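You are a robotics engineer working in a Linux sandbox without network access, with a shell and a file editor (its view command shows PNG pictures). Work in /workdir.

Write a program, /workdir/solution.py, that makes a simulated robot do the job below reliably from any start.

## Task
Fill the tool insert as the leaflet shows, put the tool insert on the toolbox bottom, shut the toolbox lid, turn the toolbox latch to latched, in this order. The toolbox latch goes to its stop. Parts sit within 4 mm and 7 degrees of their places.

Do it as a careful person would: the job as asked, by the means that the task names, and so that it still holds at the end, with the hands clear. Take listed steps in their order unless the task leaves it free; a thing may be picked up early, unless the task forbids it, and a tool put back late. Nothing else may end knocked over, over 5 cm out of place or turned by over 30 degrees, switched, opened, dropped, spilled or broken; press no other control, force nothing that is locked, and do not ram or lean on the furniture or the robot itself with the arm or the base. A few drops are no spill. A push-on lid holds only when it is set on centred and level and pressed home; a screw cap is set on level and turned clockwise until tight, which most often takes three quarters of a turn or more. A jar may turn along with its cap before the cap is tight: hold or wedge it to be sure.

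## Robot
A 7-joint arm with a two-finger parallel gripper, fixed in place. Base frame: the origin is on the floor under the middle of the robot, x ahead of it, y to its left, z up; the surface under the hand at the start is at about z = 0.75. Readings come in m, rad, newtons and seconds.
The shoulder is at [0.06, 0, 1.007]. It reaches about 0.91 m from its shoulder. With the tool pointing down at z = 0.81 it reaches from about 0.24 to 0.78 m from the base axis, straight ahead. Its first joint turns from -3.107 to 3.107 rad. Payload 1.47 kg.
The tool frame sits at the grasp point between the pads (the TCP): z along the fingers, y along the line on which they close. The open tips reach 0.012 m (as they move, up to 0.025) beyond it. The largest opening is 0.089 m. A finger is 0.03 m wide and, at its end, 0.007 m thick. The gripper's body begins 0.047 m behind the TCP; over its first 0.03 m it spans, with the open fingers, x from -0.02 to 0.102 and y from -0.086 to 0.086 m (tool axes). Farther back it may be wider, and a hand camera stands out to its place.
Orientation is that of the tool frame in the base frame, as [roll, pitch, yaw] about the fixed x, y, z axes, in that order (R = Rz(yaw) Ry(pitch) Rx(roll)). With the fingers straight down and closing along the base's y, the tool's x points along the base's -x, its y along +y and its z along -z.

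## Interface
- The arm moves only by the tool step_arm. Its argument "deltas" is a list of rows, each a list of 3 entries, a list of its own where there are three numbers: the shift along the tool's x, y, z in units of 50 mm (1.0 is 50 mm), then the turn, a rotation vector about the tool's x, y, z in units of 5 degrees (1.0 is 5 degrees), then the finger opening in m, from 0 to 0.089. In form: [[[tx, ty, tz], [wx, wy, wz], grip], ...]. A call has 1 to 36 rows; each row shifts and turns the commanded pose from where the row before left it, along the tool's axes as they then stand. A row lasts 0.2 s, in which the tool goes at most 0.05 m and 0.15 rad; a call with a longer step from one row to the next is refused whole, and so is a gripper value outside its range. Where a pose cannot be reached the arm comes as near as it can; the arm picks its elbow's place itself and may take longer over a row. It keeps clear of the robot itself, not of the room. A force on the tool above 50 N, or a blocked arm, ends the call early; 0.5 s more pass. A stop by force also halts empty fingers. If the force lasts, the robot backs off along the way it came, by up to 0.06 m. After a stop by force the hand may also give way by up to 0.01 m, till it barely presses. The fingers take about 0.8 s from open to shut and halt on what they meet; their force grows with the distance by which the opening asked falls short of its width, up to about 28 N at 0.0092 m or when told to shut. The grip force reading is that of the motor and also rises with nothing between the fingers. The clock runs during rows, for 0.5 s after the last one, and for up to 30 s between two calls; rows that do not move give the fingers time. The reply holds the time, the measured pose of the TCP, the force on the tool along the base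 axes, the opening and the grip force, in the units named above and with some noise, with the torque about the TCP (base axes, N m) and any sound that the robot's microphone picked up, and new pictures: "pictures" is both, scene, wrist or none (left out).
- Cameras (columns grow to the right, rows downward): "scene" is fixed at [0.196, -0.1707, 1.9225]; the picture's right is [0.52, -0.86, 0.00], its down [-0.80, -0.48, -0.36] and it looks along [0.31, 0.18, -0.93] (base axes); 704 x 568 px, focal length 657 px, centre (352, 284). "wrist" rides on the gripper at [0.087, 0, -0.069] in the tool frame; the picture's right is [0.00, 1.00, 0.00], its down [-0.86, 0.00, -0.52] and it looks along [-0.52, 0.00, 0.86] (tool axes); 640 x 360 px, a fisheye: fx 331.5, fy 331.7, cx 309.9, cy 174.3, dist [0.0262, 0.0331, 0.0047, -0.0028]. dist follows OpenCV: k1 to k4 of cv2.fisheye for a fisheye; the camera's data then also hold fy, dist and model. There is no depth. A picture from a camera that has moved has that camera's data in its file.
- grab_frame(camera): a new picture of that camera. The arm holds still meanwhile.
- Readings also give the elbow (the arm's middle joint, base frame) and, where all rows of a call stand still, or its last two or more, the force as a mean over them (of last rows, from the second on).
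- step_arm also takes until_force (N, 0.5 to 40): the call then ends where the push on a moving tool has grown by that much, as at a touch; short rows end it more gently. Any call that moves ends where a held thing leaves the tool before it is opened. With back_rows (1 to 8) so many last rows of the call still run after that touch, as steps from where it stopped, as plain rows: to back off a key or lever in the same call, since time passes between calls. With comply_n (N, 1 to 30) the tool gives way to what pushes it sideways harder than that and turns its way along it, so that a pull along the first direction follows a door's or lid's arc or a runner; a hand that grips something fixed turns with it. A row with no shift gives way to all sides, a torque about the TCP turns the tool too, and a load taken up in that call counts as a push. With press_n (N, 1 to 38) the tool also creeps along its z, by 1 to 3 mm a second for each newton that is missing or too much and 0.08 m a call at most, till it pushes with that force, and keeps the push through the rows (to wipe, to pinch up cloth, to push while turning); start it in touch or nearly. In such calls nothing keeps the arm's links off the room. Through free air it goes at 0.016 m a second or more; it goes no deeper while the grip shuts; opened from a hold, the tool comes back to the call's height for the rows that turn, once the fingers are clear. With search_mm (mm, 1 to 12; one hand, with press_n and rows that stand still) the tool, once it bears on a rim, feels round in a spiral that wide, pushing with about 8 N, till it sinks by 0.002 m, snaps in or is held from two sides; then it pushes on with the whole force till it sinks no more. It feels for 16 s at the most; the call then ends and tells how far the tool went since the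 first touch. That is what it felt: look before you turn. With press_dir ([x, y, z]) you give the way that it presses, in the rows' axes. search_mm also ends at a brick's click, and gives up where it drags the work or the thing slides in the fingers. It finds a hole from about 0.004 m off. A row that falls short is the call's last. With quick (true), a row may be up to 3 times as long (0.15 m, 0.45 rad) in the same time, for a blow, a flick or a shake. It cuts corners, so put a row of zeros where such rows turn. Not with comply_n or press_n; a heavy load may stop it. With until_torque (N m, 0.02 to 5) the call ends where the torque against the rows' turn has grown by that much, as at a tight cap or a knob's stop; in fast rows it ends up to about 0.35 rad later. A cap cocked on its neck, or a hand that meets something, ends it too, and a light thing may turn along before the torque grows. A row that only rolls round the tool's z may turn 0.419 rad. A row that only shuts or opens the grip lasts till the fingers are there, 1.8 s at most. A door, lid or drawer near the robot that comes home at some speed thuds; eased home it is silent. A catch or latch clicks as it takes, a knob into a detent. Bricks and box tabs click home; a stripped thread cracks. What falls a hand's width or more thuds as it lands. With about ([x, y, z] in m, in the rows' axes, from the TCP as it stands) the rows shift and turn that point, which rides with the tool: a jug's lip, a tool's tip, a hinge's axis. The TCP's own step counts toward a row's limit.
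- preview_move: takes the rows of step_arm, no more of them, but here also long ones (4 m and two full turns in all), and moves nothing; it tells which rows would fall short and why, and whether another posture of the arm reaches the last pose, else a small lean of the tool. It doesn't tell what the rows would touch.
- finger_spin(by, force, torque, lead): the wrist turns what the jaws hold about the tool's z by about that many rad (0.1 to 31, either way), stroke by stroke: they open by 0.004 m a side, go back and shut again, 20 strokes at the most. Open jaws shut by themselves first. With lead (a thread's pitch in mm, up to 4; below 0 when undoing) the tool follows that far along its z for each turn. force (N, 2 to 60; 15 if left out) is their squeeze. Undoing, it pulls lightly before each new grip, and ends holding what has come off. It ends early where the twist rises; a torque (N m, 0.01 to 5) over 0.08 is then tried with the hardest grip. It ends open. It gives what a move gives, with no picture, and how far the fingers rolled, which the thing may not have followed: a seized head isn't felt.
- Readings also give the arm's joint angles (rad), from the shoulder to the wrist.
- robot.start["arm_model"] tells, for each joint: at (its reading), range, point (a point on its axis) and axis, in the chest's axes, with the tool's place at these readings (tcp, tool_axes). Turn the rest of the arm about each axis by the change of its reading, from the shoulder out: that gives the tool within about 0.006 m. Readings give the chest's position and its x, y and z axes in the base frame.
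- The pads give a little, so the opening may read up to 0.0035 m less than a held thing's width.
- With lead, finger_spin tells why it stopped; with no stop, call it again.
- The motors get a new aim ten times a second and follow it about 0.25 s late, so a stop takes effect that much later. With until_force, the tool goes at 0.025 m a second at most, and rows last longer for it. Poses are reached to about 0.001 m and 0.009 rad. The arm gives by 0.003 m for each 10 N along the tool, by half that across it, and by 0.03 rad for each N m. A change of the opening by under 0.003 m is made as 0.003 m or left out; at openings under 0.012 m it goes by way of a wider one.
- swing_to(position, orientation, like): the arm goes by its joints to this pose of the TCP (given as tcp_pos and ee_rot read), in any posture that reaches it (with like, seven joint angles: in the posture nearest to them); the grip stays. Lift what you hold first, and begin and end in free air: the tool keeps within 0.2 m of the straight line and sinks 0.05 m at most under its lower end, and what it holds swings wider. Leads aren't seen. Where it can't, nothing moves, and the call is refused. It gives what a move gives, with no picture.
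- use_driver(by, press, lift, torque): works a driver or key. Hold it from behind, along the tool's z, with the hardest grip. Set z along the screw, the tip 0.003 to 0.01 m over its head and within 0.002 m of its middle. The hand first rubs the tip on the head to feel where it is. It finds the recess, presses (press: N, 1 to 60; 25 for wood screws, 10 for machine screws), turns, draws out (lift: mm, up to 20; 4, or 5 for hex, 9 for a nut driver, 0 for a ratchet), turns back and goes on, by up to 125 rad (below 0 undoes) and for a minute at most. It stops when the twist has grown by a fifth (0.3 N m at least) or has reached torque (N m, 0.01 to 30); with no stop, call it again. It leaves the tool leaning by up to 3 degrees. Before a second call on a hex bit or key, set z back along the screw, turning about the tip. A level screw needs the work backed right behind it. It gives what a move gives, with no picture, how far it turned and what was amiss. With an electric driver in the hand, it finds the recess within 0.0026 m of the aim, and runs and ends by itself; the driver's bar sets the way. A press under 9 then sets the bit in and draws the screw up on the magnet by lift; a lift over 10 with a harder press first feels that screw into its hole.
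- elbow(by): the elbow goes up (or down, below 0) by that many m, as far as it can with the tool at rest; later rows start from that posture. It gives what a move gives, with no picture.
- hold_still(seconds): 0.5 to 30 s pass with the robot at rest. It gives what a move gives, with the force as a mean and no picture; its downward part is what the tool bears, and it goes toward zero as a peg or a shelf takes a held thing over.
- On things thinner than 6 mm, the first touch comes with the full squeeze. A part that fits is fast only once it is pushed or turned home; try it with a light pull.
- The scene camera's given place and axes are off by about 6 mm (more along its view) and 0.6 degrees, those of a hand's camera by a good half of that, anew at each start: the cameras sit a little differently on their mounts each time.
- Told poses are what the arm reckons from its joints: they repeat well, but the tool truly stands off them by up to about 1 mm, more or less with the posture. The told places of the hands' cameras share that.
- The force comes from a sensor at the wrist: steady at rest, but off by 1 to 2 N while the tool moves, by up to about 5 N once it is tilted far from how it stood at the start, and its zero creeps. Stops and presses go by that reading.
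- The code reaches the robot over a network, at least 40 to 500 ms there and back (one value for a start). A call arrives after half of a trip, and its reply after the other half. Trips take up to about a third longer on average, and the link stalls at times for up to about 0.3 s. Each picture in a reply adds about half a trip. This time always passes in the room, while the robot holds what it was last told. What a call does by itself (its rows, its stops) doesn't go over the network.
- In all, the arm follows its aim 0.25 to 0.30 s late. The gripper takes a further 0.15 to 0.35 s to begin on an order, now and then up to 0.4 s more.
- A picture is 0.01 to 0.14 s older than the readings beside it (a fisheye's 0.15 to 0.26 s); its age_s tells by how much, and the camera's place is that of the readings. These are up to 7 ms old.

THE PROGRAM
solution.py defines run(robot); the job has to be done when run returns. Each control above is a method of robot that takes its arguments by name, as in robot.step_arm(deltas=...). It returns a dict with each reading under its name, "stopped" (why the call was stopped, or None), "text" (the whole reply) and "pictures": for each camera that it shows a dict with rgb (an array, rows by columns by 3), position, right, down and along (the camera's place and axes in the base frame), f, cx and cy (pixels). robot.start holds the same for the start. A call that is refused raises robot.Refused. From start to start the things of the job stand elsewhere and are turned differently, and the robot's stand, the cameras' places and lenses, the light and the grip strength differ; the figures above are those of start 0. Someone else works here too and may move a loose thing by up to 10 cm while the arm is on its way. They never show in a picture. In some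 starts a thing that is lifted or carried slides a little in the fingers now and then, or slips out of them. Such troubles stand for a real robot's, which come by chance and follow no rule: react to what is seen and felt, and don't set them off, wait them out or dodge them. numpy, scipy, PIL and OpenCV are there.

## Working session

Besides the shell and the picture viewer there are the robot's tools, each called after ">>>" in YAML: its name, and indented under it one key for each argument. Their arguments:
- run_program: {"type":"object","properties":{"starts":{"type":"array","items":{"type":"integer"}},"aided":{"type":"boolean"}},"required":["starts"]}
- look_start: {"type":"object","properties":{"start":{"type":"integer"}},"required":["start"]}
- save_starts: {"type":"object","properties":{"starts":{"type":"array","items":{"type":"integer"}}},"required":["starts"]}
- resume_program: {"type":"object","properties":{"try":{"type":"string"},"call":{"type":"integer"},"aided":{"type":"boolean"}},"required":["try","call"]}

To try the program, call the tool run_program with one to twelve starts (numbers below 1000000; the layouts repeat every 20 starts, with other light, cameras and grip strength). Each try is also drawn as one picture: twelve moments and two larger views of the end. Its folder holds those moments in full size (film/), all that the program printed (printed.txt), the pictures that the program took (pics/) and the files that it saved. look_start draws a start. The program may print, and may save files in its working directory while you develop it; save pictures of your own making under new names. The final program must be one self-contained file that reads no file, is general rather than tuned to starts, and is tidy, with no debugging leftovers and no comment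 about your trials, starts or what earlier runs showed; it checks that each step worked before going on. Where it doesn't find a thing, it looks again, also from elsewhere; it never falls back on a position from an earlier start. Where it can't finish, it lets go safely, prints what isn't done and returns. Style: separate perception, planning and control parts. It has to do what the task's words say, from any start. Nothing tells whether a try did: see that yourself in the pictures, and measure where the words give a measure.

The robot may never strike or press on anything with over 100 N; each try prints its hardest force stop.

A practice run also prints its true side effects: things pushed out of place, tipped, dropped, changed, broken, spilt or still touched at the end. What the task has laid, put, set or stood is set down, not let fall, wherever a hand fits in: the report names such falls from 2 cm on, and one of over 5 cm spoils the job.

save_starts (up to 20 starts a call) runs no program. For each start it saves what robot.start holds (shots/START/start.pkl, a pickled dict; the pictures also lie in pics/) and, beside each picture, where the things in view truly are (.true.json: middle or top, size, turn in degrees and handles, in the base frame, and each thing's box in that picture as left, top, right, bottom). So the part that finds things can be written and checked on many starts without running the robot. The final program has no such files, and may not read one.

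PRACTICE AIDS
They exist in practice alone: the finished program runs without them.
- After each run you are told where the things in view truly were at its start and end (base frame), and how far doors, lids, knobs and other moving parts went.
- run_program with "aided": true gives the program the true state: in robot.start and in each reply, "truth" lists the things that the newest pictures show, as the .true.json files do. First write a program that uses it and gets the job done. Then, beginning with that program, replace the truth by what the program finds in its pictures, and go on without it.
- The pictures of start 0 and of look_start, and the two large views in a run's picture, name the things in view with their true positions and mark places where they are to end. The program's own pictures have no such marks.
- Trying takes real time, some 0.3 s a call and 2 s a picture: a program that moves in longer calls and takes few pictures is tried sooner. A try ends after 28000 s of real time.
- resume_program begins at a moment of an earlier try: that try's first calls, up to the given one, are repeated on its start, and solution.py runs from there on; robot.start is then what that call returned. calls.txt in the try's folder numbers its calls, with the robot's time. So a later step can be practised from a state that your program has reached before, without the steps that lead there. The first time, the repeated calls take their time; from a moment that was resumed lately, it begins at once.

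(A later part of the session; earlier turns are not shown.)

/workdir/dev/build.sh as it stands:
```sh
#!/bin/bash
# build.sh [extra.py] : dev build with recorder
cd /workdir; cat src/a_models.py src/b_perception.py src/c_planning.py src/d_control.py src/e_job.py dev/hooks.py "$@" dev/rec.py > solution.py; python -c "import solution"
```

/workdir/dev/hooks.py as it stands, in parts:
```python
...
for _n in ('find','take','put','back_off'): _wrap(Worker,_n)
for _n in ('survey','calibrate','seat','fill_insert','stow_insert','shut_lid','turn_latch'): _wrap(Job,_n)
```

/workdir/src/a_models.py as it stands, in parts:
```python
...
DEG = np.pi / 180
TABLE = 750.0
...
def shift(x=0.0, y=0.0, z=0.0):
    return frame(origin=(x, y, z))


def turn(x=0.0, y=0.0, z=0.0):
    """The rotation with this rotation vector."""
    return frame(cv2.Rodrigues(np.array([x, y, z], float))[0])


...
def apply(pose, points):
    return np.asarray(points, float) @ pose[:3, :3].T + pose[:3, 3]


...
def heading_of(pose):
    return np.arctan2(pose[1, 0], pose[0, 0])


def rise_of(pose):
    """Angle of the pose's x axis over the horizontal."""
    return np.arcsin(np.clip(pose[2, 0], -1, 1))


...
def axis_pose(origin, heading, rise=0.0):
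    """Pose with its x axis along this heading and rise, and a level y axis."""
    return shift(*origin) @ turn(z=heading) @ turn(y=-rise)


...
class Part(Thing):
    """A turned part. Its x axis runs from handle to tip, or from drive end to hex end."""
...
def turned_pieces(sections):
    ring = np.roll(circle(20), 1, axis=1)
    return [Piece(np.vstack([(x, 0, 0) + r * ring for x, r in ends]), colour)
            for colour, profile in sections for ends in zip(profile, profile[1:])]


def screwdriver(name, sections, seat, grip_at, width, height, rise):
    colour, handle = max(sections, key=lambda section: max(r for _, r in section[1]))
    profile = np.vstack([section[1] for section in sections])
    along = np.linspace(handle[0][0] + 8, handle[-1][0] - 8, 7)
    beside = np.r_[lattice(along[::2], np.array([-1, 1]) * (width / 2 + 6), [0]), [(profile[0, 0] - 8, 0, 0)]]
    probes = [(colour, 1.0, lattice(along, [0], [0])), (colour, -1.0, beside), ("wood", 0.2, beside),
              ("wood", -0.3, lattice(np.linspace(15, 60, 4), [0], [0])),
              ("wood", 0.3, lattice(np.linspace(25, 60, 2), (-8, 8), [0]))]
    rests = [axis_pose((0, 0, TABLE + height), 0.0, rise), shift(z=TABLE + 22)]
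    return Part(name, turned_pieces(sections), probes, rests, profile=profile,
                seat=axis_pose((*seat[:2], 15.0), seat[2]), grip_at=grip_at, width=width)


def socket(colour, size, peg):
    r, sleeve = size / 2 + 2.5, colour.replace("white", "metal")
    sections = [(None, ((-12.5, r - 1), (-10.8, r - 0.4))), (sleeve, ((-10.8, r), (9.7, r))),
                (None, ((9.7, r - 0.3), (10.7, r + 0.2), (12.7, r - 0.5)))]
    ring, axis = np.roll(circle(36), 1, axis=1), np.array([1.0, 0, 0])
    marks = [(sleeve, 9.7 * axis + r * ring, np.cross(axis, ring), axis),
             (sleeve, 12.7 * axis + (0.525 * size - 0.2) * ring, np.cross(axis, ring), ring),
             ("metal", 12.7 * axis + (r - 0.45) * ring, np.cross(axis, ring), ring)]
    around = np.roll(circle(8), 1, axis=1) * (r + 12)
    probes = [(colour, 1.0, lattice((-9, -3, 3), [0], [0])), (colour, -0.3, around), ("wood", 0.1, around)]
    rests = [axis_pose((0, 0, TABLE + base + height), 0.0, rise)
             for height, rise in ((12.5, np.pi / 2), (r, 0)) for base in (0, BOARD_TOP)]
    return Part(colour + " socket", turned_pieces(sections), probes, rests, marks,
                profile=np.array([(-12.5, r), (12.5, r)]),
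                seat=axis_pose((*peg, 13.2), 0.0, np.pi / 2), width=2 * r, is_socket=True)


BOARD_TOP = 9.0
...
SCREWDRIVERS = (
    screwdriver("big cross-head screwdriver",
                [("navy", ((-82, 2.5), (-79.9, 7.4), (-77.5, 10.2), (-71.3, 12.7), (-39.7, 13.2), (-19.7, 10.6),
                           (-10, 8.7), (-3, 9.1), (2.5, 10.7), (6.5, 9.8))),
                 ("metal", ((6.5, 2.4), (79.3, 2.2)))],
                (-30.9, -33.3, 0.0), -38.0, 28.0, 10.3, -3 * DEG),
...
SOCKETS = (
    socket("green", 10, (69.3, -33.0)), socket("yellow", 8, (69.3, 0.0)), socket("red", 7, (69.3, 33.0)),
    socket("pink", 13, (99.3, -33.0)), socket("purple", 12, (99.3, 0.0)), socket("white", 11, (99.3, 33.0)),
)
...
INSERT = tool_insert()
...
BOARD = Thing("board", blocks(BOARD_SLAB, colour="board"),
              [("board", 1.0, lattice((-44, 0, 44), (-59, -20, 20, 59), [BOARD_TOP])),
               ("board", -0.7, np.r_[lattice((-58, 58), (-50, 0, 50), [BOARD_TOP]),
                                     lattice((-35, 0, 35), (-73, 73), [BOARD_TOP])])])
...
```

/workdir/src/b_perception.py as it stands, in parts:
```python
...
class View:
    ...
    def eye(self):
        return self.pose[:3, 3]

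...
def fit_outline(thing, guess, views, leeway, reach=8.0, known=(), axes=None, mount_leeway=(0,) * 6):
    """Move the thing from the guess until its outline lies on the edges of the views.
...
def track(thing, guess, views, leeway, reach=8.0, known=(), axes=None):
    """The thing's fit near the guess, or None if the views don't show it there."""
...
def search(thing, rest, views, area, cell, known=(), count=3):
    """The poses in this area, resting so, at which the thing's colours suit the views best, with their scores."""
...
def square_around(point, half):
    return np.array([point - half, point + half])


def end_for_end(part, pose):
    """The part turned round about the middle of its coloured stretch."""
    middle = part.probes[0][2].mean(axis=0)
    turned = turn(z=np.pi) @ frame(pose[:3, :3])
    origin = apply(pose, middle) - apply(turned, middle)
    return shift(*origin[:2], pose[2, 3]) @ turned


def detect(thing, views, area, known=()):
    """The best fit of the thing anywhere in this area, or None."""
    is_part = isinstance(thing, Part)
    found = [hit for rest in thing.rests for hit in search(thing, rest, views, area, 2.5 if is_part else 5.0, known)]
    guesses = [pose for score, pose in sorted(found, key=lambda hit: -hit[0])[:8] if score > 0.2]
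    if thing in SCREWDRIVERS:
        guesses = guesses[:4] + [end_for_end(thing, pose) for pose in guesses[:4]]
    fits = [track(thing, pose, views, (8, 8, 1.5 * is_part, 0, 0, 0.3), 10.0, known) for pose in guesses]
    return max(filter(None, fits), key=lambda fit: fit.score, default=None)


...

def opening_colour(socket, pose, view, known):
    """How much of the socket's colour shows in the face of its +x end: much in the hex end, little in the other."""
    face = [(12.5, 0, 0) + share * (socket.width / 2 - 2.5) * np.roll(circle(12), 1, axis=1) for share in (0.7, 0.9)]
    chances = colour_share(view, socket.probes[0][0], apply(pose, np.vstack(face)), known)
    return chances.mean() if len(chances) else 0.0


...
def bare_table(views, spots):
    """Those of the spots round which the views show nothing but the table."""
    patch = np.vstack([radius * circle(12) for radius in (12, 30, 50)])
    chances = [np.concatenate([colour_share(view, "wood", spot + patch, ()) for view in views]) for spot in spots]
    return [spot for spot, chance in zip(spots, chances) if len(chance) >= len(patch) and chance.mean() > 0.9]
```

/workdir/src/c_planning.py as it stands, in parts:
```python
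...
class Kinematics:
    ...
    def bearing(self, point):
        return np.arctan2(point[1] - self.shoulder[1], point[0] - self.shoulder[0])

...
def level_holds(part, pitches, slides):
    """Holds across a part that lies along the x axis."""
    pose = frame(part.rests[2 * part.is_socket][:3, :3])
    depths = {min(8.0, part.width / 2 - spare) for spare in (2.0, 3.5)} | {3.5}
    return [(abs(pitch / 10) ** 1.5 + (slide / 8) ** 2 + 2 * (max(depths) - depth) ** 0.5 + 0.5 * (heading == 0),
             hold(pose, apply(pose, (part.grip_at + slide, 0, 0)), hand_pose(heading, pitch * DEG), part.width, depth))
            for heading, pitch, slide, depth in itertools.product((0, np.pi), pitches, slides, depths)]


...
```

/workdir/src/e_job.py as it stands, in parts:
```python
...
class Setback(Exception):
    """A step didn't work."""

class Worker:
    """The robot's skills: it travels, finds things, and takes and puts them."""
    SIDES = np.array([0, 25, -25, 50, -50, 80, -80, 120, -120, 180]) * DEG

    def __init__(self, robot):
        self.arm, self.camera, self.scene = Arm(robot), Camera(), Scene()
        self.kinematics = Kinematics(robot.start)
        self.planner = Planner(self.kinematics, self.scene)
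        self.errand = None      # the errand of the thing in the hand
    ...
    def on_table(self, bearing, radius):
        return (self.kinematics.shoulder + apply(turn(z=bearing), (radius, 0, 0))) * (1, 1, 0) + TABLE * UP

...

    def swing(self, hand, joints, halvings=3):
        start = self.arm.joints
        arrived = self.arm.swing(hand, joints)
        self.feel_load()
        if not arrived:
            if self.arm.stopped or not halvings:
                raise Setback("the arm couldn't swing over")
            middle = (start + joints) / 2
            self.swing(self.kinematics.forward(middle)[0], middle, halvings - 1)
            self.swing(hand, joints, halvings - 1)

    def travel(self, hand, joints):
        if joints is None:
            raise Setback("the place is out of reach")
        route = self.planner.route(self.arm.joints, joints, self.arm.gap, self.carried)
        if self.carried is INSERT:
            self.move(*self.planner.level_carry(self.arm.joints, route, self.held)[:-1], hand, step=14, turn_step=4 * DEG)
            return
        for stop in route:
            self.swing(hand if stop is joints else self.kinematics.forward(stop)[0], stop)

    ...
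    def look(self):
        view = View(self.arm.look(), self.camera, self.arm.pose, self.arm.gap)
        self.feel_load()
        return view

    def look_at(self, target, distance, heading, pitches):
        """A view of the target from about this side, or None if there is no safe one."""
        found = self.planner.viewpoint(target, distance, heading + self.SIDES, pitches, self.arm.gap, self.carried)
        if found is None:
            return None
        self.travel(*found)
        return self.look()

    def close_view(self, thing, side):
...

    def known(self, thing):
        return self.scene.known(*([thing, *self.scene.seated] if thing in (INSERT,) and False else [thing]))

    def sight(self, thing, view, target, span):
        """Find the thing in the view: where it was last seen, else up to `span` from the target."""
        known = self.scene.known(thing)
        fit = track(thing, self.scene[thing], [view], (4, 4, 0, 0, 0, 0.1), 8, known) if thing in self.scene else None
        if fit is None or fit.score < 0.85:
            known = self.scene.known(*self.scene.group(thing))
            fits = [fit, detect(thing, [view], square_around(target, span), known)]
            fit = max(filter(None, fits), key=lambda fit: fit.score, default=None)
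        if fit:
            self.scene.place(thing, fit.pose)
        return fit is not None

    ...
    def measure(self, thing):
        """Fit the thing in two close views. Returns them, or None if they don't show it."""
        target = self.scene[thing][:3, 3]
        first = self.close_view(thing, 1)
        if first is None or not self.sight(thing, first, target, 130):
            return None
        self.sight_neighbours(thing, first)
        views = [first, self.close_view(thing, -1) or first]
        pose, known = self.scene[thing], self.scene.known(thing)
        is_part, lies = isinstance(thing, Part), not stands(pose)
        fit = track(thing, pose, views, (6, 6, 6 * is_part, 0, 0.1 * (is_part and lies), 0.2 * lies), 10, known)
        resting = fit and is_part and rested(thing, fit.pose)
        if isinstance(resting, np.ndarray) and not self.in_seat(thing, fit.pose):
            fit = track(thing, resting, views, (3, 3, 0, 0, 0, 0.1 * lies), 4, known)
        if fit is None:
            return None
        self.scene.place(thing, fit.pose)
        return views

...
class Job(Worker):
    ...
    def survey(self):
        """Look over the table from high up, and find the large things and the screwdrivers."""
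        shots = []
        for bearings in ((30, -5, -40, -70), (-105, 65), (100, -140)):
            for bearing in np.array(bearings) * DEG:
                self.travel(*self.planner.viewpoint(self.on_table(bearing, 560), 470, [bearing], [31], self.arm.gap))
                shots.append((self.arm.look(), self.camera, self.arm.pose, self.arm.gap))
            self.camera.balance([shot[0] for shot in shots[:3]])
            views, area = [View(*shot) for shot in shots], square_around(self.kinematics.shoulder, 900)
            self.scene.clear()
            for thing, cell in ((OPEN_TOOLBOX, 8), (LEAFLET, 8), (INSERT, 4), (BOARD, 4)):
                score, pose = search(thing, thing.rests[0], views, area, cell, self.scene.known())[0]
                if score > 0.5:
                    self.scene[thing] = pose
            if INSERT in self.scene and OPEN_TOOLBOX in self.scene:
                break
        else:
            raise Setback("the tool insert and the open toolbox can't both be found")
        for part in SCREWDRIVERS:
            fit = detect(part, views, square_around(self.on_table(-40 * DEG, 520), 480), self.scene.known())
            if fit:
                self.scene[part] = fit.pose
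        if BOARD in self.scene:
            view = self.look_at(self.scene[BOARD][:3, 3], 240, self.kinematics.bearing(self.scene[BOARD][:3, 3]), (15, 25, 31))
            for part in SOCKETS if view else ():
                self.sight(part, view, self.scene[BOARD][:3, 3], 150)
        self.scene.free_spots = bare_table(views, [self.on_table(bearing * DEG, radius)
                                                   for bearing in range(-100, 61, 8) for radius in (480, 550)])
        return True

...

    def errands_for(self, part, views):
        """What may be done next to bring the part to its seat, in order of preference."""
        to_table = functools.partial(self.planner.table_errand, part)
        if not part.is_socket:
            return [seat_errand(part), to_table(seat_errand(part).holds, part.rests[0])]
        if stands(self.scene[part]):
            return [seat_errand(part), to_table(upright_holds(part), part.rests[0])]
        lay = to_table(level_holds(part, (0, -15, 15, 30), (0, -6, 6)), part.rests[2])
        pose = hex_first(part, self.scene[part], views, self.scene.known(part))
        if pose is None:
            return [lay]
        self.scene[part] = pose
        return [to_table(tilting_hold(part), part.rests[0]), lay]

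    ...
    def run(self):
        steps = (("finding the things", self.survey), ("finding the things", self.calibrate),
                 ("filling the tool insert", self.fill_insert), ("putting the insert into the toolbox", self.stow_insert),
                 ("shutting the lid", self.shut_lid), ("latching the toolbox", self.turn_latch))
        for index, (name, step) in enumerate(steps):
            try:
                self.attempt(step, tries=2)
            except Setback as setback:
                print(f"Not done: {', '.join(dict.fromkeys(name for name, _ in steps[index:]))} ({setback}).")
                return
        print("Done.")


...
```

```bash
cd /workdir && cut -c1-260 runs/014_start6/p.txt | head -90; grep -n refused runs/014_start0/p.txt | cut -c1-250 | head
```

```text
   #0 start 0  t 0.0 [394.4, -241.8, 1212.4] F [0.0, 0.0, 0.0] g 88.7 0.1 q [-0.64, -0.1, 0.01, 1.44, 0.0, 1.8, 2.52] PIC  
== survey  @0 
   #1 swing 0  t 3.7 [511.8, 261.6, 1115.4] F [0.4, 0.2, 1.3] g 88.7 0.1 q [0.51, -0.25, 0.01, 2.09, 0.0, 0.76, -0.01]   
   #2 step_ 3  t 5.1 [512.1, 261.2, 1115.6] F [0.5, 0.15, 1.24] g 88.7 0.1 q [0.51, -0.25, 0.01, 2.09, 0.0, 0.76, -0.0] PIC  
   #3 swing 0  t 7.6 [580.2, -44.6, 1116.6] F [0.2, -0.3, 0.7] g 88.7 0.0 q [-0.08, -0.25, -0.0, 2.09, -0.0, 0.76, 0.0]   
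   #4 step_ 3  t 9.8 [581.1, -45.7, 1116.5] F [0.14, -0.33, 0.89] g 88.7 0.1 q [-0.08, -0.25, -0.0, 2.09, -0.0, 0.76, 0.0] PIC  
   #5 swing 0  t 12.3 [460.9, -334.5, 1116.2] F [-0.4, -0.2, 0.2] g 88.7 0.1 q [-0.67, -0.25, -0.02, 2.08, -0.01, 0.77, 0.0]   
   #6 step_ 3  t 14.5 [460.3, -335.4, 1116.2] F [-0.35, -0.3, 0.26] g 88.7 0.0 q [-0.67, -0.25, -0.02, 2.08, -0.0, 0.77, 0.0] PIC  
   #7 swing 0  t 16.3 [238.1, -491.4, 1116.1] F [-0.6, -0.1, -0.4] g 88.7 0.0 q [-1.22, -0.25, -0.0, 2.08, 0.0, 0.76, -0.0]   
   #8 step_ 3  t 17.7 [238.5, -490.5, 1116.0] F [-0.7, -0.22, -0.54] g 88.7 0.0 q [-1.22, -0.25, -0.0, 2.09, 0.0, 0.76, -0.0] PIC  
  detect big cross- [96 99 92] col 0.98 [ 491.6 -211.4  762.4] -78/-2 1.6s
  detect slim flat  [89 99 98] col 0.74 [ 489.1 -421.5  755. ] 44/0 1.5s
  detect slim cross [87 99 95] col 0.94 [ 630.3 -494.7  755.4] 38/-2 1.8s
  detect mains test [71 85 91 90] col 0.60 [ 618.2 -250.9  758.7] -72/-2 2.2s
   #9 swing 0  t 30.5 [673.0, 2.6, 892.1] F [0.1, -0.3, 0.7] g 88.7 0.1 q [0.0, 0.38, -0.0, 1.85, 0.01, 0.65, -0.01]   
   #10 step_ 3  t 32.6 [672.5, 4.1, 891.3] F [0.05, -0.2, 0.62] g 88.7 0.0 q [0.01, 0.38, -0.0, 1.85, 0.01, 0.65, -0.01] PIC  
  detect green sock [93] col 0.84 [694.2 -44.3 762.7] 36/90 0.3s
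  detect yellow soc [78] col 0.53 [640.3  50.4 771.3] -119/90 0.4s
  detect red socket [90] col 0.48 [694.2   4.  762.7] -28/90 0.4s
  detect pink socke [84] col 0.50 [640.4   4.4 771.9] -115/90 0.4s
  detect purple soc [92] col 0.80 [696.5  50.1 771.9] 168/90 0.4s
  detect white sock [59] col 0.67 [537.  -75.  766.9] 155/0 0.4s
== calibrate  @10 
== find tool insert @10 
   #11 swing 0  t 36.5 [537.7, 8.8, 885.4] F [-0.1, -0.1, 0.6] g 88.7 0.0 q [-0.0, 0.03, 0.02, 2.32, 0.03, 0.62, -0.11]   
   #12 step_ 3  t 37.8 [537.5, 8.7, 885.0] F [0.02, -0.26, 0.36] g 88.7 0.1 q [-0.0, 0.03, 0.02, 2.32, 0.03, 0.62, -0.11] PIC  
  fit sight tool inser ok sup [92] col 0.78 d [ 0.8 -1.3  0.   0.   0.   0.9]
  fit sight white sock FAIL sup [36] col 0.33 d [ 2.   2.8  0.   0.   0.  -3.4]
  detect white sock [90] col 1.00 [630.9 -44.  762.9] 118/90 0.4s
   #13 swing 0  t 42.8 [540.6, 9.2, 884.1] F [-0.6, -0.3, -0.8] g 88.7 0.1 q [0.59, 0.48, -0.67, 1.73, 0.23, 1.38, 2.87]   
   #14 step_ 3  t 44.1 [540.5, 9.2, 884.0] F [-0.57, -0.26, -0.87] g 88.7 0.1 q [0.59, 0.48, -0.67, 1.73, 0.23, 1.38, 2.87] PIC  
  fit measure tool inser FAIL sup [90 24] col 0.79 d [-0.3  0.  -0.   0.  -0.   0.1]
   #15 swing 0  t 48.6 [489.0, 6.4, 1099.6] F [-0.2, -0.2, 0.9] g 88.7 0.0 q [0.02, -0.57, 0.0, 2.39, 0.0, 0.78, -0.0]   
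   #16 step_ 3  t 50.0 [489.1, 6.4, 1099.5] F [-0.14, -0.2, 0.88] g 88.7 0.2 q [0.02, -0.57, 0.0, 2.39, 0.0, 0.78, -0.0] PIC  
  fit sight tool inser ok sup [97] col 0.86 d [-0.2  1.   0.   0.   0.  -0.1]
   #17 swing 0  t 51.8 [537.5, 8.1, 884.7] F [-0.4, -0.4, 0.4] g 88.7 0.0 q [0.04, 0.03, -0.03, 2.32, 0.04, 0.62, -0.14]   
   #18 step_ 3  t 53.1 [537.3, 8.0, 885.0] F [-0.21, -0.43, 0.52] g 88.7 0.1 q [0.04, 0.03, -0.03, 2.32, 0.04, 0.62, -0.14] PIC  
  fit sight tool inser ok sup [89] col 0.78 d [ 0.2 -1.4  0.   0.  -0.   0.1]
   #19 swing 0  t 57.7 [539.8, 8.9, 884.7] F [-0.9, -0.1, -1.0] g 88.7 0.0 q [0.61, 0.48, -0.69, 1.73, 0.24, 1.39, 2.86]   
   #20 step_ 3  t 59.0 [539.8, 8.9, 884.7] F [-0.61, -0.11, -0.8] g 88.7 0.1 q [0.61, 0.48, -0.69, 1.73, 0.24, 1.39, 2.86] PIC  
  fit measure tool inser FAIL sup [89 28] col 0.76 d [-0.2  0.  -0.   0.  -0.   0. ]
   #21 swing 0  t 63.5 [456.4, 69.3, 1096.5] F [-0.1, -0.3, 1.4] g 88.7 0.1 q [0.17, -0.67, 0.0, 2.47, 0.0, 0.81, -0.0]   
   #22 step_ 3  t 64.8 [456.5, 69.5, 1096.3] F [-0.12, -0.19, 1.07] g 88.7 0.2 q [0.17, -0.67, 0.0, 2.46, 0.0, 0.81, -0.0] PIC  
  fit sight tool inser ok sup [98] col 0.85 d [ 0.   0.9  0.   0.   0.  -0.2]
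   #23 swing 0  t 66.8 [536.4, 7.6, 884.4] F [-0.2, -0.5, 1.0] g 88.7 0.1 q [0.04, 0.03, -0.04, 2.32, 0.04, 0.62, -0.13]   
   #24 step_ 3  t 68.2 [536.7, 8.0, 884.8] F [-0.26, -0.28, 0.58] g 88.7 0.1 q [0.05, 0.02, -0.04, 2.32, 0.04, 0.62, -0.13] PIC  
  fit sight tool inser ok sup [92] col 0.78 d [-0.1 -0.8 -0.   0.  -0.   0.1]
   #25 swing 0  t 72.7 [540.5, 8.7, 884.5] F [-0.7, -0.1, -0.8] g 88.7 0.1 q [0.61, 0.48, -0.7, 1.73, 0.24, 1.38, 2.86]   
   #26 step_ 3  t 74.0 [540.4, 8.7, 884.5] F [-0.71, -0.12, -0.81] g 88.7 0.0 q [0.61, 0.48, -0.69, 1.73, 0.24, 1.38, 2.86] PIC  
  fit measure tool inser FAIL sup [92 24] col 0.77 d [-0.2  0.  -0.   0.  -0.   0. ]
   #27 swing 0  t 78.5 [438.1, -136.8, 1096.0] F [-0.3, -0.4, 0.6] g 88.7 0.0 q [-0.34, -0.67, -0.0, 2.46, -0.0, 0.81, 0.0]   
   #28 step_ 3  t 79.9 [438.0, -137.9, 1095.9] F [-0.29, -0.39, 0.65] g 88.7 0.1 q [-0.34, -0.67, -0.0, 2.46, -0.0, 0.81, 0.0] PIC  
  fit sight tool inser ok sup [94] col 0.97 d [-0.2  2.4 -0.  -0.  -0.  -0.1]
   #29 swing 0  t 82.0 [539.1, 8.7, 884.9] F [-0.1, -0.2, 0.3] g 88.7 0.0 q [-0.04, 0.03, 0.05, 2.31, 0.02, 0.63, -0.12]   
   #30 step_ 3  t 83.4 [539.0, 8.3, 885.3] F [-0.25, -0.25, 0.48] g 88.7 0.1 q [-0.04, 0.03, 0.05, 2.31, 0.02, 0.63, -0.12] PIC  
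  fit sight tool inser ok sup [92] col 0.78 d [ 0.3 -2.5  0.   0.  -0.   0.2]
   #31 swing 0  t 87.9 [540.4, 8.6, 884.6] F [-0.4, -0.1, -0.8] g 88.7 0.1 q [0.6, 0.48, -0.68, 1.73, 0.23, 1.39, 2.86]   
   #32 step_ 3  t 89.2 [540.2, 8.6, 884.5] F [-0.72, -0.07, -0.8] g 88.7 0.0 q [0.6, 0.48, -0.67, 1.73, 0.23, 1.39, 2.86] PIC  
  fit measure tool inser FAIL sup [91 22] col 0.76 d [-0.1  0.   0.   0.  -0.   0. ]
   #33 swing 0  t 93.7 [693.0, 111.6, 1095.8] F [0.0, -0.1, 1.3] g 88.7 0.0 q [0.24, 0.16, -0.07, 1.68, 0.01, 0.75, -0.01]   
   #34 step_ 3  t 95.1 [692.9, 111.4, 1095.8] F [0.01, -0.18, 1.17] g 88.7 0.1 q [0.24, 0.16, -0.07, 1.68, 0.01, 0.75, -0.01] PIC  
  fit sight tool inser ok sup [94] col 0.77 d [-1.2  0.4 -0.   0.   0.   0.3]
   #35 swing 0  t 96.9 [535.8, 9.0, 884.9] F [-0.1, -0.5, 0.5] g 88.7 0.0 q [0.14, 0.02, -0.13, 2.32, 0.04, 0.62, -0.15]   
   #36 step_ 3  t 98.3 [536.0, 9.0, 884.7] F [-0.15, -0.23, 0.42] g 88.7 0.1 q [0.14, 0.02, -0.13, 2.32, 0.04, 0.62, -0.14] PIC  
  fit sight tool inser ok sup [90] col 0.79 d [ 1.1 -0.1  0.   0.  -0.  -0.3]
   #37 swing 0  t 102.8 [540.4, 9.1, 884.3] F [-0.7, 0.1, -0.8] g 88.7 0.0 q [0.6, 0.48, -0.67, 1.73, 0.23, 1.38, 2.87]   
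   #38 step_ 3  t 104.2 [540.3, 8.8, 884.2] F [-0.63, 0.06, -0.78] g 88.7 0.0 q [0.59, 0.48, -0.67, 1.73, 0.23, 1.38, 2.87] PIC  
  fit measure tool inser FAIL sup [31 93] col 0.78 d [-0.5  3.7 -0.   0.  -0.  -0.1]
   #39 swing 0  t 108.7 [663.8, -220.5, 1096.2] F [-0.3, -0.3, 0.6] g 88.7 0.0 q [-0.27, 0.16, -0.09, 1.68, 0.03, 0.75, -0.02]   
   #40 step_ 3  t 110.0 [663.8, -220.3, 1095.9] F [-0.3, -0.28, 0.63] g 88.7 0.1 q [-0.27, 0.16, -0.09, 1.68, 0.03, 0.75, -0.02] PIC  
  fit sight tool inser ok sup [95] col 0.99 d [-2.   2.3  0.   0.   0.  -0. ]
   #41 swing 0  t 112.7 [538.8, 9.9, 884.6] F [-0.3, -0.1, 0.2] g 88.7 0.0 q [-0.08, 0.03, 0.09, 2.31, 0.03, 0.63, -0.12]   
   #42 step_ 3  t 114.8 [538.0, 10.5, 884.8] F [-0.16, -0.09, 0.42] g 88.7 0.1 q [-0.08, 0.03, 0.09, 2.31, 0.03, 0.63, -0.12] PIC  
  fit sight tool inser ok sup [91] col 0.78 d [ 1.7 -2.5  0.   0.  -0.   0. ]
   #43 swing 0  t 119.3 [540.2, 9.8, 884.7] F [-0.9, 0.0, -1.0] g 88.7 0.0 q [0.59, 0.48, -0.66, 1.73, 0.23, 1.39, 2.88]   
   #44 step_ 3  t 120.7 [540.3, 9.5, 884.7] F [-0.81, -0.23, -0.84] g 88.7 0.0 q [0.59, 0.48, -0.66, 1.73, 0.23, 1.39, 2.88] PIC  
  fit measure tool inser FAIL sup [46 49] col 0.78 d [-0.4  1.7 -0.   0.  -0.   1.1]
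   #45 swing 0  t 125.2 [368.4, 258.8, 1095.8] F [0.3, 0.0, 1.3] g 88.7 0.0 q [0.7, -0.67, -0.0, 2.47, -0.0, 0.8, 0.0]   
   #46 step_ 3  t 126.5 [368.7, 258.7, 1095.7] F [0.2, -0.02, 1.39] g 88.7 0.0 q [0.7, -0.67, -0.0, 2.47, -0.0, 0.8, 0.0] PIC  
  fit sight tool inser ok sup [83] col 0.64 d [ 1.9  0.8  0.   0.  -0.  -0.1]
   #47 swing 0  t 128.6 [537.6, 6.4, 884.1] F [-0.3, -0.2, 0.8] g 88.7 0.0 q [0.07, 0.03, -0.06, 2.31, 0.04, 0.62, -0.14]   
   #48 step_ 3  t 130.0 [537.3, 6.3, 884.6] F [-0.24, -0.26, 0.65] g 88.7 0.1 q [0.07, 0.03, -0.06, 2.32, 0.03, 0.62, -0.14] PIC  
  fit sight tool inser ok sup [92] col 0.79 d [-1.5 -0.8 -0.   0.  -0.   0.1]
   #49 swing 0  t 134.5 [540.6, 8.1, 884.6] F [-0.7, -0.2, -0.9] g 88.7 0.0 q [0.6, 0.49, -0.68, 1.72, 0.24, 1.4, 2.86]   
   #50 step_ 3  t 135.8 [540.6, 8.1, 884.5] F [-0.71, -0.17, -0.81] g 88.7 0.1 q [0.6, 0.49, -0.68, 1.72, 0.24, 1.4, 2.86] PIC  
  fit measure tool inser FAIL sup [92 23] col 0.78 d [-0.2 -0.   0.   0.  -0.   0. ]
   #51 swing 0  t 140.3 [318.7, -308.7, 1096.2] F [-0.7, -0.2, 0.0] g 88.7 0.0 q [-0.87, -0.67, -0.01, 2.46, -0.0, 0.81, -0.0]   
   #52 step_ 3  t 141.7 [318.8, -308.7, 1096.1] F [-0.64, -0.27, 0.0] g 88.7 0.0 q [-0.87, -0.67, -0.01, 2.46, -0.0, 0.81, -0.0] PIC  
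  fit sight tool inser ok sup [93] col 0.96 d [-0.7  3.6 -0.  -0.  -0.  -0.3]
   #53 swing 0  t 143.8 [539.4, 10.3, 884.4] F [-0.2, -0.2, 0.3] g 88.7 0.1 q [-0.07, 0.04, 0.09, 2.31, 0.03, 0.63, -0.12]   
153:   refused swing_to it found no way there; nothing moved
155:   refused swing_to it found no way there; nothing moved
157:   refused swing_to it found no way there; nothing moved
159:   refused swing_to it found no way there; nothing moved
280:   refused swing_to it found no way there; nothing moved
282:   refused swing_to it found no way there; nothing moved
284:   refused swing_to it found no way there; nothing moved
286:   refused swing_to it found no way there; nothing moved
```

```bash
cd /workdir && sed -n 146,164p runs/014_start0/p.txt | cut -c1-220; tail -3 runs/014_start0/p.txt
```

```text
   #64 swing 0  t 175.8 [476.8, 32.1, 885.0] F [0.3, -0.3, 0.2] g 88.8 0.1 q [0.05, -0.01, 0.1, 2.29, -0.2, 0.94, 2.13]   
   #65 step_ 3  t 177.1 [476.8, 32.0, 885.0] F [0.17, -0.34, 0.2] g 88.8 0.1 q [0.05, -0.01, 0.1, 2.29, -0.2, 0.94, 2.13] PIC  
  fit measure tool inser FAIL sup [80 34] col 0.65 d [ 0.1  0.1  0.   0.   0.  -0.1]
   #66 swing 0  t 180.5 [472.9, -491.8, 1096.4] F [0.3, -0.5, -0.1] g 88.8 0.1 q [-0.83, 0.17, -0.05, 1.68, 0.01, 0.76, -0.01]   
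   #67 step_ 3  t 181.8 [473.0, -491.6, 1096.5] F [0.16, -0.58, -0.17] g 88.8 0.0 q [-0.83, 0.16, -0.05, 1.68, 0.01, 0.76, -0.0] PIC  
  fit sight tool inser FAIL
  detect tool inser NONE 0.4s
   refused swing_to it found no way there; nothing moved
   #68 swing 0  t 184.6 [280.3, -472.2, 1121.6] F [0.0, -0.4, 0.1] g 88.8 0.0 q [-1.08, -0.25, -0.05, 2.07, -0.0, 0.78, 0.0]   
   refused swing_to it found no way there; nothing moved
   #69 swing 0  t 185.8 [199.8, -437.9, 1114.4] F [0.0, -0.1, -0.3] g 88.8 0.0 q [-1.22, -0.47, -0.04, 2.28, -0.02, 0.78, 0.01]   
   refused swing_to it found no way there; nothing moved
   #70 swing 0  t 187.1 [164.4, -417.2, 1106.3] F [0.0, -0.5, 0.1] g 88.8 0.1 q [-1.3, -0.57, -0.02, 2.37, -0.01, 0.8, 0.01]   
   refused swing_to it found no way there; nothing moved
!! SETBACK the arm couldn't swing over
== back_off  @70 
   #71 step_ 4  t 189.4 [163.9, -418.1, 1106.5] F [-0.02, -0.29, 0.24] g 88.8 0.1 q [-1.3, -0.57, -0.02, 2.37, -0.01, 0.8, 0.01]   
== calibrate  @71 
== find tool insert @71 
== back_off  @131 
   #132 step_ 4  t 339.9 [163.1, -418.0, 1106.8] F [0.69, -0.2, -0.31] g 88.8 0.1 q [-1.3, -0.56, -0.03, 2.37, -0.02, 0.8, 0.01]   
real s 415
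```

```bash
cd /workdir && python - <<'E'
p='src/e_job.py'; s=open(p).read()
s=s.replace('''class Worker:''','''class NoWay(Setback):
    """The arm has no way to a pose."""


class Worker:''')
s=s.replace('''            if self.arm.stopped or not halvings:
                raise Setback("the arm couldn't swing over")
''','''            if self.arm.stopped:
                raise Setback("the arm was stopped on its way")
            if not halvings:
                raise NoWay("the arm couldn't swing over")
''').replace("halvings=3","halvings=2").replace('raise Setback("the place is out of reach")','raise NoWay("the place is out of reach")')
s=s.replace('''        if found is None:
            return None
        self.travel(*found)
        return self.look()
''','''        try:
            self.travel(*found or (None, None))
        except NoWay:
            return None
        return self.look()
''')
a=s.index('    def known(self, thing):'); b=s.index('    def sight(self')
s=s[:a]+s[b:]
a=s.index('        for part in SCREWDRIVERS:\n            fit = detect'); b=s.index('    def errands_for')
s=s[:a]+'''        self.overview = views
        return True

    def calibrate(self):
        """Learn how the camera sits on the hand, from views of the insert from four sides."""
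        target = self.scene[INSERT][:3, 3]
        view = self.look_at(target, 300, self.kinematics.bearing(target), (31, 20))
        if view is None or not self.sight(INSERT, view, target, 150):
            raise Setback("the tool insert can't be found")
        pose = self.scene[INSERT]
        views = [self.look_at(apply(pose, (60, 0, 0)), 190, heading_of(pose) + side * DEG, (15, 0, 25))
                 for side in (-90, 0, 90, 180)]
        fit = fit_outline(INSERT, pose, list(filter(None, views)), (20, 20, 0.5, 0, 0, 0.3), 14,
                          mount_leeway=(4, 4, 4, 0.01, 0.01, 0.01))
        if min(fit.support) < 0.65:
            self.camera.mount = np.eye(4)
            raise Setback("the views of the tool insert don't agree")
        self.scene[INSERT] = shift(z=pose[2, 3] - fit.pose[2, 3]) @ fit.pose
        return True

    def take_stock(self):
        """Note roughly where the parts are, and where the table is free."""
        for part in SCREWDRIVERS:
            fit = detect(part, self.overview, square_around(self.on_table(-40 * DEG, 520), 480), self.scene.known())
            if fit:
                self.scene[part] = fit.pose
        target = self.scene.get(BOARD, self.scene[INSERT])[:3, 3]
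        view = self.look_at(target, 220, self.kinematics.bearing(target), (10, 20, 31))
        for part in SOCKETS if view else ():
            self.sight(part, view, target, 150)
        spots = [self.on_table(bearing * DEG, radius) for bearing in range(-72, 61, 6) for radius in (480, 550)]
        self.scene.free_spots = bare_table(self.overview, spots)
        return True

'''+s[b:]
s=s.replace('''("finding the things", self.calibrate),
''','''("finding the things", self.calibrate),
                 ("finding the things", self.take_stock),
''')
s=s.replace("part.rests[2])","part.rests[1])")
open(p,'w').write(s)

p='src/a_models.py'; s=open(p).read()
s=s.replace('''    rests = [axis_pose((0, 0, TABLE + base + height), 0.0, rise)
             for height, rise in ((12.5, np.pi / 2), (r, 0)) for base in (0, BOARD_TOP)]
''','''    rests = [axis_pose((0, 0, TABLE + 12.5), 0.0, np.pi / 2), shift(z=TABLE + r)]
''')
s=s.replace("    rests = [axis_pose((0, 0, TABLE + height), 0.0, rise), shift(z=TABLE + 22)]\n    return Part(name, turned_pieces(sections), probes, rests, profile=profile,","    return Part(name, turned_pieces(sections), probes, [axis_pose((0, 0, TABLE + height), 0.0, rise)], profile=profile,")
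open(p,'w').write(s)

p='src/c_planning.py'; s=open(p).read()
s=s.replace("part.rests[2 * part.is_socket][:3, :3]","part.rests[-1][:3, :3]")
open(p,'w').write(s)

p='src/b_perception.py'; s=open(p).read()
a=s.index('def detect('); b=s.index('def opening_colour(')
s=s[:a]+'''def grounds(part, point, known):
    """The heights over the table at which the part may rest at this point."""
    near = {thing: np.abs(apply(inv(pose), point)[:2]) - thing.vertices.max(axis=0)[:2]
            for thing, pose in known if thing in (BOARD, INSERT)}
    beyond_board, beyond_insert = (near.get(thing, np.full(2, np.inf)).max() for thing in (BOARD, INSERT))
    return ([0.0] * int(beyond_board > -6) + [BOARD_TOP] * int(beyond_board < 6 or BOARD not in near)
            + [4.0 if part.is_socket else 16.0] * int(beyond_insert < 30))


def detect(thing, views, area, known=()):
    """The best fit of the thing anywhere in this area, or None."""
    if isinstance(thing, Part):
        found = [(score, pose) for rest in thing.rests for ground in (0.0, BOARD_TOP, 4.0 if thing.is_socket else 16.0)
                 for score, pose in search(thing, shift(z=ground) @ rest, views, area, 2.5, known)
                 if ground in grounds(thing, pose[:3, 3], known)]
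    else:
        found = search(thing, thing.rests[0], views, area, 5.0, known)
    guesses = [pose for score, pose in sorted(found, key=lambda hit: -hit[0])[:8] if score > 0.2]
    if thing in SCREWDRIVERS:
        guesses = guesses[:4] + [end_for_end(thing, pose) for pose in guesses[:4]]
    fits = [track(thing, pose, views, (8, 8, 0, 0, 0, 0.3), 10.0, known) for pose in guesses]
    return max((fit for fit in fits if fit and np.mean(fit.support) > 0.62), key=lambda fit: fit.score, default=None)


def rested(part, pose, known):
    """The pose at the height and tilt of the part's rest that it is near to, or None if it is near to none."""
    rests = [shift(z=ground) @ rest for ground in grounds(part, pose[:3, 3], known) for rest in part.rests
             if ground < 10 and abs(rise_of(rest) - rise_of(pose)) < 5 * DEG and abs(rest[2, 3] + ground - pose[2, 3]) < 3]
    return shift(*pose[:2, 3]) @ turn(z=heading_of(pose)) @ rests[0] if rests else None


'''+s[b:]
open(p,'w').write(s)
p='src/e_job.py'; s=open(p).read()
s=s.replace("rested(thing, fit.pose)","rested(thing, fit.pose, known)")
open(p,'w').write(s)
p='dev/hooks.py'; s=open(p).read()
s=s.replace("'calibrate',","'calibrate','take_stock',")
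open(p,'w').write(s)
E
dev/build.sh
```

```text
(no output)
```

>>> run_program:
  starts: [0,6]
  aided: true

```text
start 0: the program ran to its end; ended at 478 s after 186 calls; force stops 0; side effects: tester is still touched; picture: runs/015_start0/film.png
truly, at the start (base frame, m): tool insert middle [0.482, 0.04, 0.782], turned -17.0 degrees; big cross-head screwdriver middle [0.495, -0.257, 0.76], turned -97.0 degrees; mains tester screwdriver middle [0.589, -0.204, 0.756], turned -58.0 degrees; slim flat screwdriver middle [0.622, -0.36, 0.755], turned -75.0 degrees; slim cross-head screwdriver middle [0.499, -0.47, 0.755], turned 47.0 degrees; red wrench socket middle [0.681, 0.008, 0.771], turned 12.0 degrees; yellow wrench socket middle [0.667, 0.046, 0.771], turned 28.0 degrees; green wrench socket middle [0.698, -0.041, 0.771], turned -90.0 degrees; white wrench socket middle [0.642, -0.041, 0.771], turned -90.0 degrees; purple wrench socket middle [0.718, 0.011, 0.771], turned 109.0 degrees; pink wrench socket middle [0.642, 0.005, 0.771], turned -90.0 degrees; toolbox bottom top [0.545, 0.333, 0.754], turned -106.0 degrees; toolbox lid middle [0.685, 0.293, 0.897], turned to 120.0 degrees (shut 0.0, open 120.0); toolbox latch middle [0.481, 0.351, 0.81], turned to 160.0 degrees (shut 0.0, open 160.0); right tray link middle [0.56, 0.193, 0.851], turned to 120.0 degrees (shut 0.0, open 120.0); toolbox tray middle [0.636, 0.311, 0.866], turned to 120.0 degrees (shut 0.0, open 120.0)
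truly, at the end (base frame, m): tool insert middle [0.484, 0.042, 0.782], turned -17.0 degrees; big cross-head screwdriver middle [0.447, 0.019, 0.77], turned -17.0 degrees; mains tester screwdriver middle [0.49, 0.056, 0.858], turned 73.0 degrees; slim flat screwdriver middle [0.451, 0.072, 0.769], turned -17.0 degrees; slim cross-head screwdriver middle [0.478, 0.086, 0.768], turned 163.0 degrees; red wrench socket middle [0.681, 0.008, 0.771], turned 12.0 degrees; yellow wrench socket middle [0.667, 0.046, 0.771], turned 28.0 degrees; green wrench socket middle [0.698, -0.041, 0.771], turned -90.0 degrees; white wrench socket middle [0.642, -0.041, 0.771], turned -90.0 degrees; purple wrench socket middle [0.718, 0.011, 0.771], turned 109.0 degrees; pink wrench socket middle [0.642, 0.005, 0.771], turned -90.0 degrees; toolbox bottom top [0.545, 0.333, 0.754], turned -106.0 degrees; toolbox lid middle [0.685, 0.293, 0.897], turned to 120.0 degrees (shut 0.0, open 120.0); toolbox latch middle [0.481, 0.351, 0.81], turned to 160.0 degrees (shut 0.0, open 160.0); tester flag label middle [0.513, 0.068, 0.865], turned to 4.7 degrees (shut 0.0, open 170.0); socket board middle [0.67, 0.005, 0.754], turned -90.0 degrees
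truly, parts that move: toolbox lid turns from 0 (shut) to 120 (open) degrees: 120 at the start, 120 to 120 on the way, 120 at the end; toolbox latch turns from 0 (shut) to 160 (open) degrees: 160 at the start, 160 to 160 on the way, 160 at the end; right tray link turns from 0 (shut) to 120 (open) degrees: 120 at the start, 120 to 120 on the way, 120 at the end; toolbox tray turns from 0 (shut) to 120 (open) degrees: 120 at the start, 120 to 120 on the way, 120 at the end; tester flag label turns from 0 (shut) to 170 (open) degrees: 4 at the start, 4 to 4.7 on the way, 4.7 at the end; toolbox handle turns from 0 (shut) to 90 (open) degrees: 0.1 at the start, 0.1 to 0.1 on the way, 0.1 at the end
Setback: the mains tester can't be put in its place as it is held
Setback: the mains tester can't be put in its place as it is held
Setback: the mains tester can't be put in its place as it is held
Setback: the mains tester can't be put in its place as it is held
Setback: the mains tester can't be put in its place as it is held
Setback: the mains tester can't be put in its place as it is held
Setback: the mains tester can't be put in its place as it is held
Setback: the mains tester can't be put in its place as it is held
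Setback: the mains tester can't be put in its place as it is held
Setback: the mains tester can't be put in its place as it is held
Setback: the mains tester can't be put in its place as it is held
Setback: the mains tester can't be put in its place as it is held
Setback: the mains tester can't be put in its place as it is held
Setback: the mains tester can't be put in its place as it is held
Setback: the mains tester can't be put in its place as it is held
Setback: the mains tester can't be put in its place as it is held
Setback: the mains tester can't be put in its place as it is held
Setback: the mains tester can't be put in its place as it is held
Not done: filling the tool insert, putting the insert into the toolbox, shutting the lid, latching the toolbox (the mains tester can't be put in its place as it is held).

start 6: the program ran to its end; ended at 956 s after 390 calls; force stops 0; side effects: none; picture: runs/015_start6/film.png
truly, at the start (base frame, m): tool insert middle [0.529, 0.008, 0.782], turned -83.0 degrees; big cross-head screwdriver middle [0.491, -0.21, 0.76], turned -78.0 degrees; mains tester screwdriver middle [0.619, -0.248, 0.756], turned -73.0 degrees; slim flat screwdriver middle [0.489, -0.421, 0.755], turned 45.0 degrees; slim cross-head screwdriver middle [0.631, -0.493, 0.755], turned 39.0 degrees; red wrench socket middle [0.698, 0.005, 0.771], turned -90.0 degrees; yellow wrench socket middle [0.642, 0.051, 0.771], turned -90.0 degrees; green wrench socket middle [0.698, -0.041, 0.771], turned -90.0 degrees; white wrench socket middle [0.631, -0.039, 0.771], turned -110.0 degrees; purple wrench socket middle [0.698, 0.051, 0.771], turned -90.0 degrees; pink wrench socket middle [0.642, 0.005, 0.771], turned -90.0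 degrees; toolbox bottom top [0.566, 0.331, 0.754], turned -63.0 degrees; toolbox lid middle [0.696, 0.398, 0.897], turned to 120.0 degrees (shut 0.0, open 120.0); toolbox latch middle [0.507, 0.301, 0.81], turned to 160.0 degrees (shut 0.0, open 160.0)
truly, at the end (base frame, m): tool insert middle [0.568, 0.333, 0.785], turned 117.0 degrees; big cross-head screwdriver middle [0.611, 0.322, 0.773], turned 117.0 degrees; mains tester screwdriver middle [0.58, 0.316, 0.772], turned -63.0 degrees; slim flat screwdriver middle [0.571, 0.287, 0.771], turned 117.0 degrees; slim cross-head screwdriver middle [0.542, 0.298, 0.771], turned -63.0 degrees; red wrench socket middle [0.507, 0.38, 0.77], turned 137.0 degrees; yellow wrench socket middle [0.537, 0.395, 0.77], turned 52.0 degrees; green wrench socket middle [0.567, 0.409, 0.77], turned -59.0 degrees; white wrench socket middle [0.494, 0.406, 0.77], turned -13.0 degrees; purple wrench socket middle [0.524, 0.421, 0.77], turned 22.0 degrees; pink wrench socket middle [0.553, 0.436, 0.77], turned 0.0 degrees; toolbox bottom top [0.566, 0.331, 0.754], turned -63.0 degrees; toolbox lid middle [0.696, 0.398, 0.897], turned to 120.0 degrees (shut 0.0, open 120.0); toolbox latch middle [0.507, 0.301, 0.81], turned to 160.0 degrees (shut 0.0, open 160.0); toolbox tray middle [0.648, 0.378, 0.866], turned to 120.0 degrees (shut 0.0, open 120.0); left tray link middle [0.553, 0.471, 0.851], turned to 120.0 degrees (shut 0.0, open 120.0)
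truly, parts that move: toolbox lid turns from 0 (shut) to 120 (open) degrees: 120 at the start, 120 to 120 on the way, 120 at the end; toolbox latch turns from 0 (shut) to 160 (open) degrees: 160 at the start, 160 to 160 on the way, 160 at the end; toolbox tray turns from 0 (shut) to 120 (open) degrees: 120 at the start, 120 to 120 on the way, 120 at the end; right tray link turns from 0 (shut) to 120 (open) degrees: 120 at the start, 120 to 120 on the way, 120 at the end; tester flag label turns from 0 (shut) to 170 (open) degrees: 4 at the start, -5.1 to 4.1 on the way, -4.9 at the end; left tray link turns from 0 (shut) to 120 (open) degrees: 120 at the start, 120 to 120 on the way, 120 at the end
Setback: the yellow socket isn't where it was
Setback: the white socket can't be got at
Setback: the toolbox isn't where it was
Setback: the toolbox isn't where it was
Not done: shutting the lid, latching the toolbox (the toolbox isn't where it was).
```

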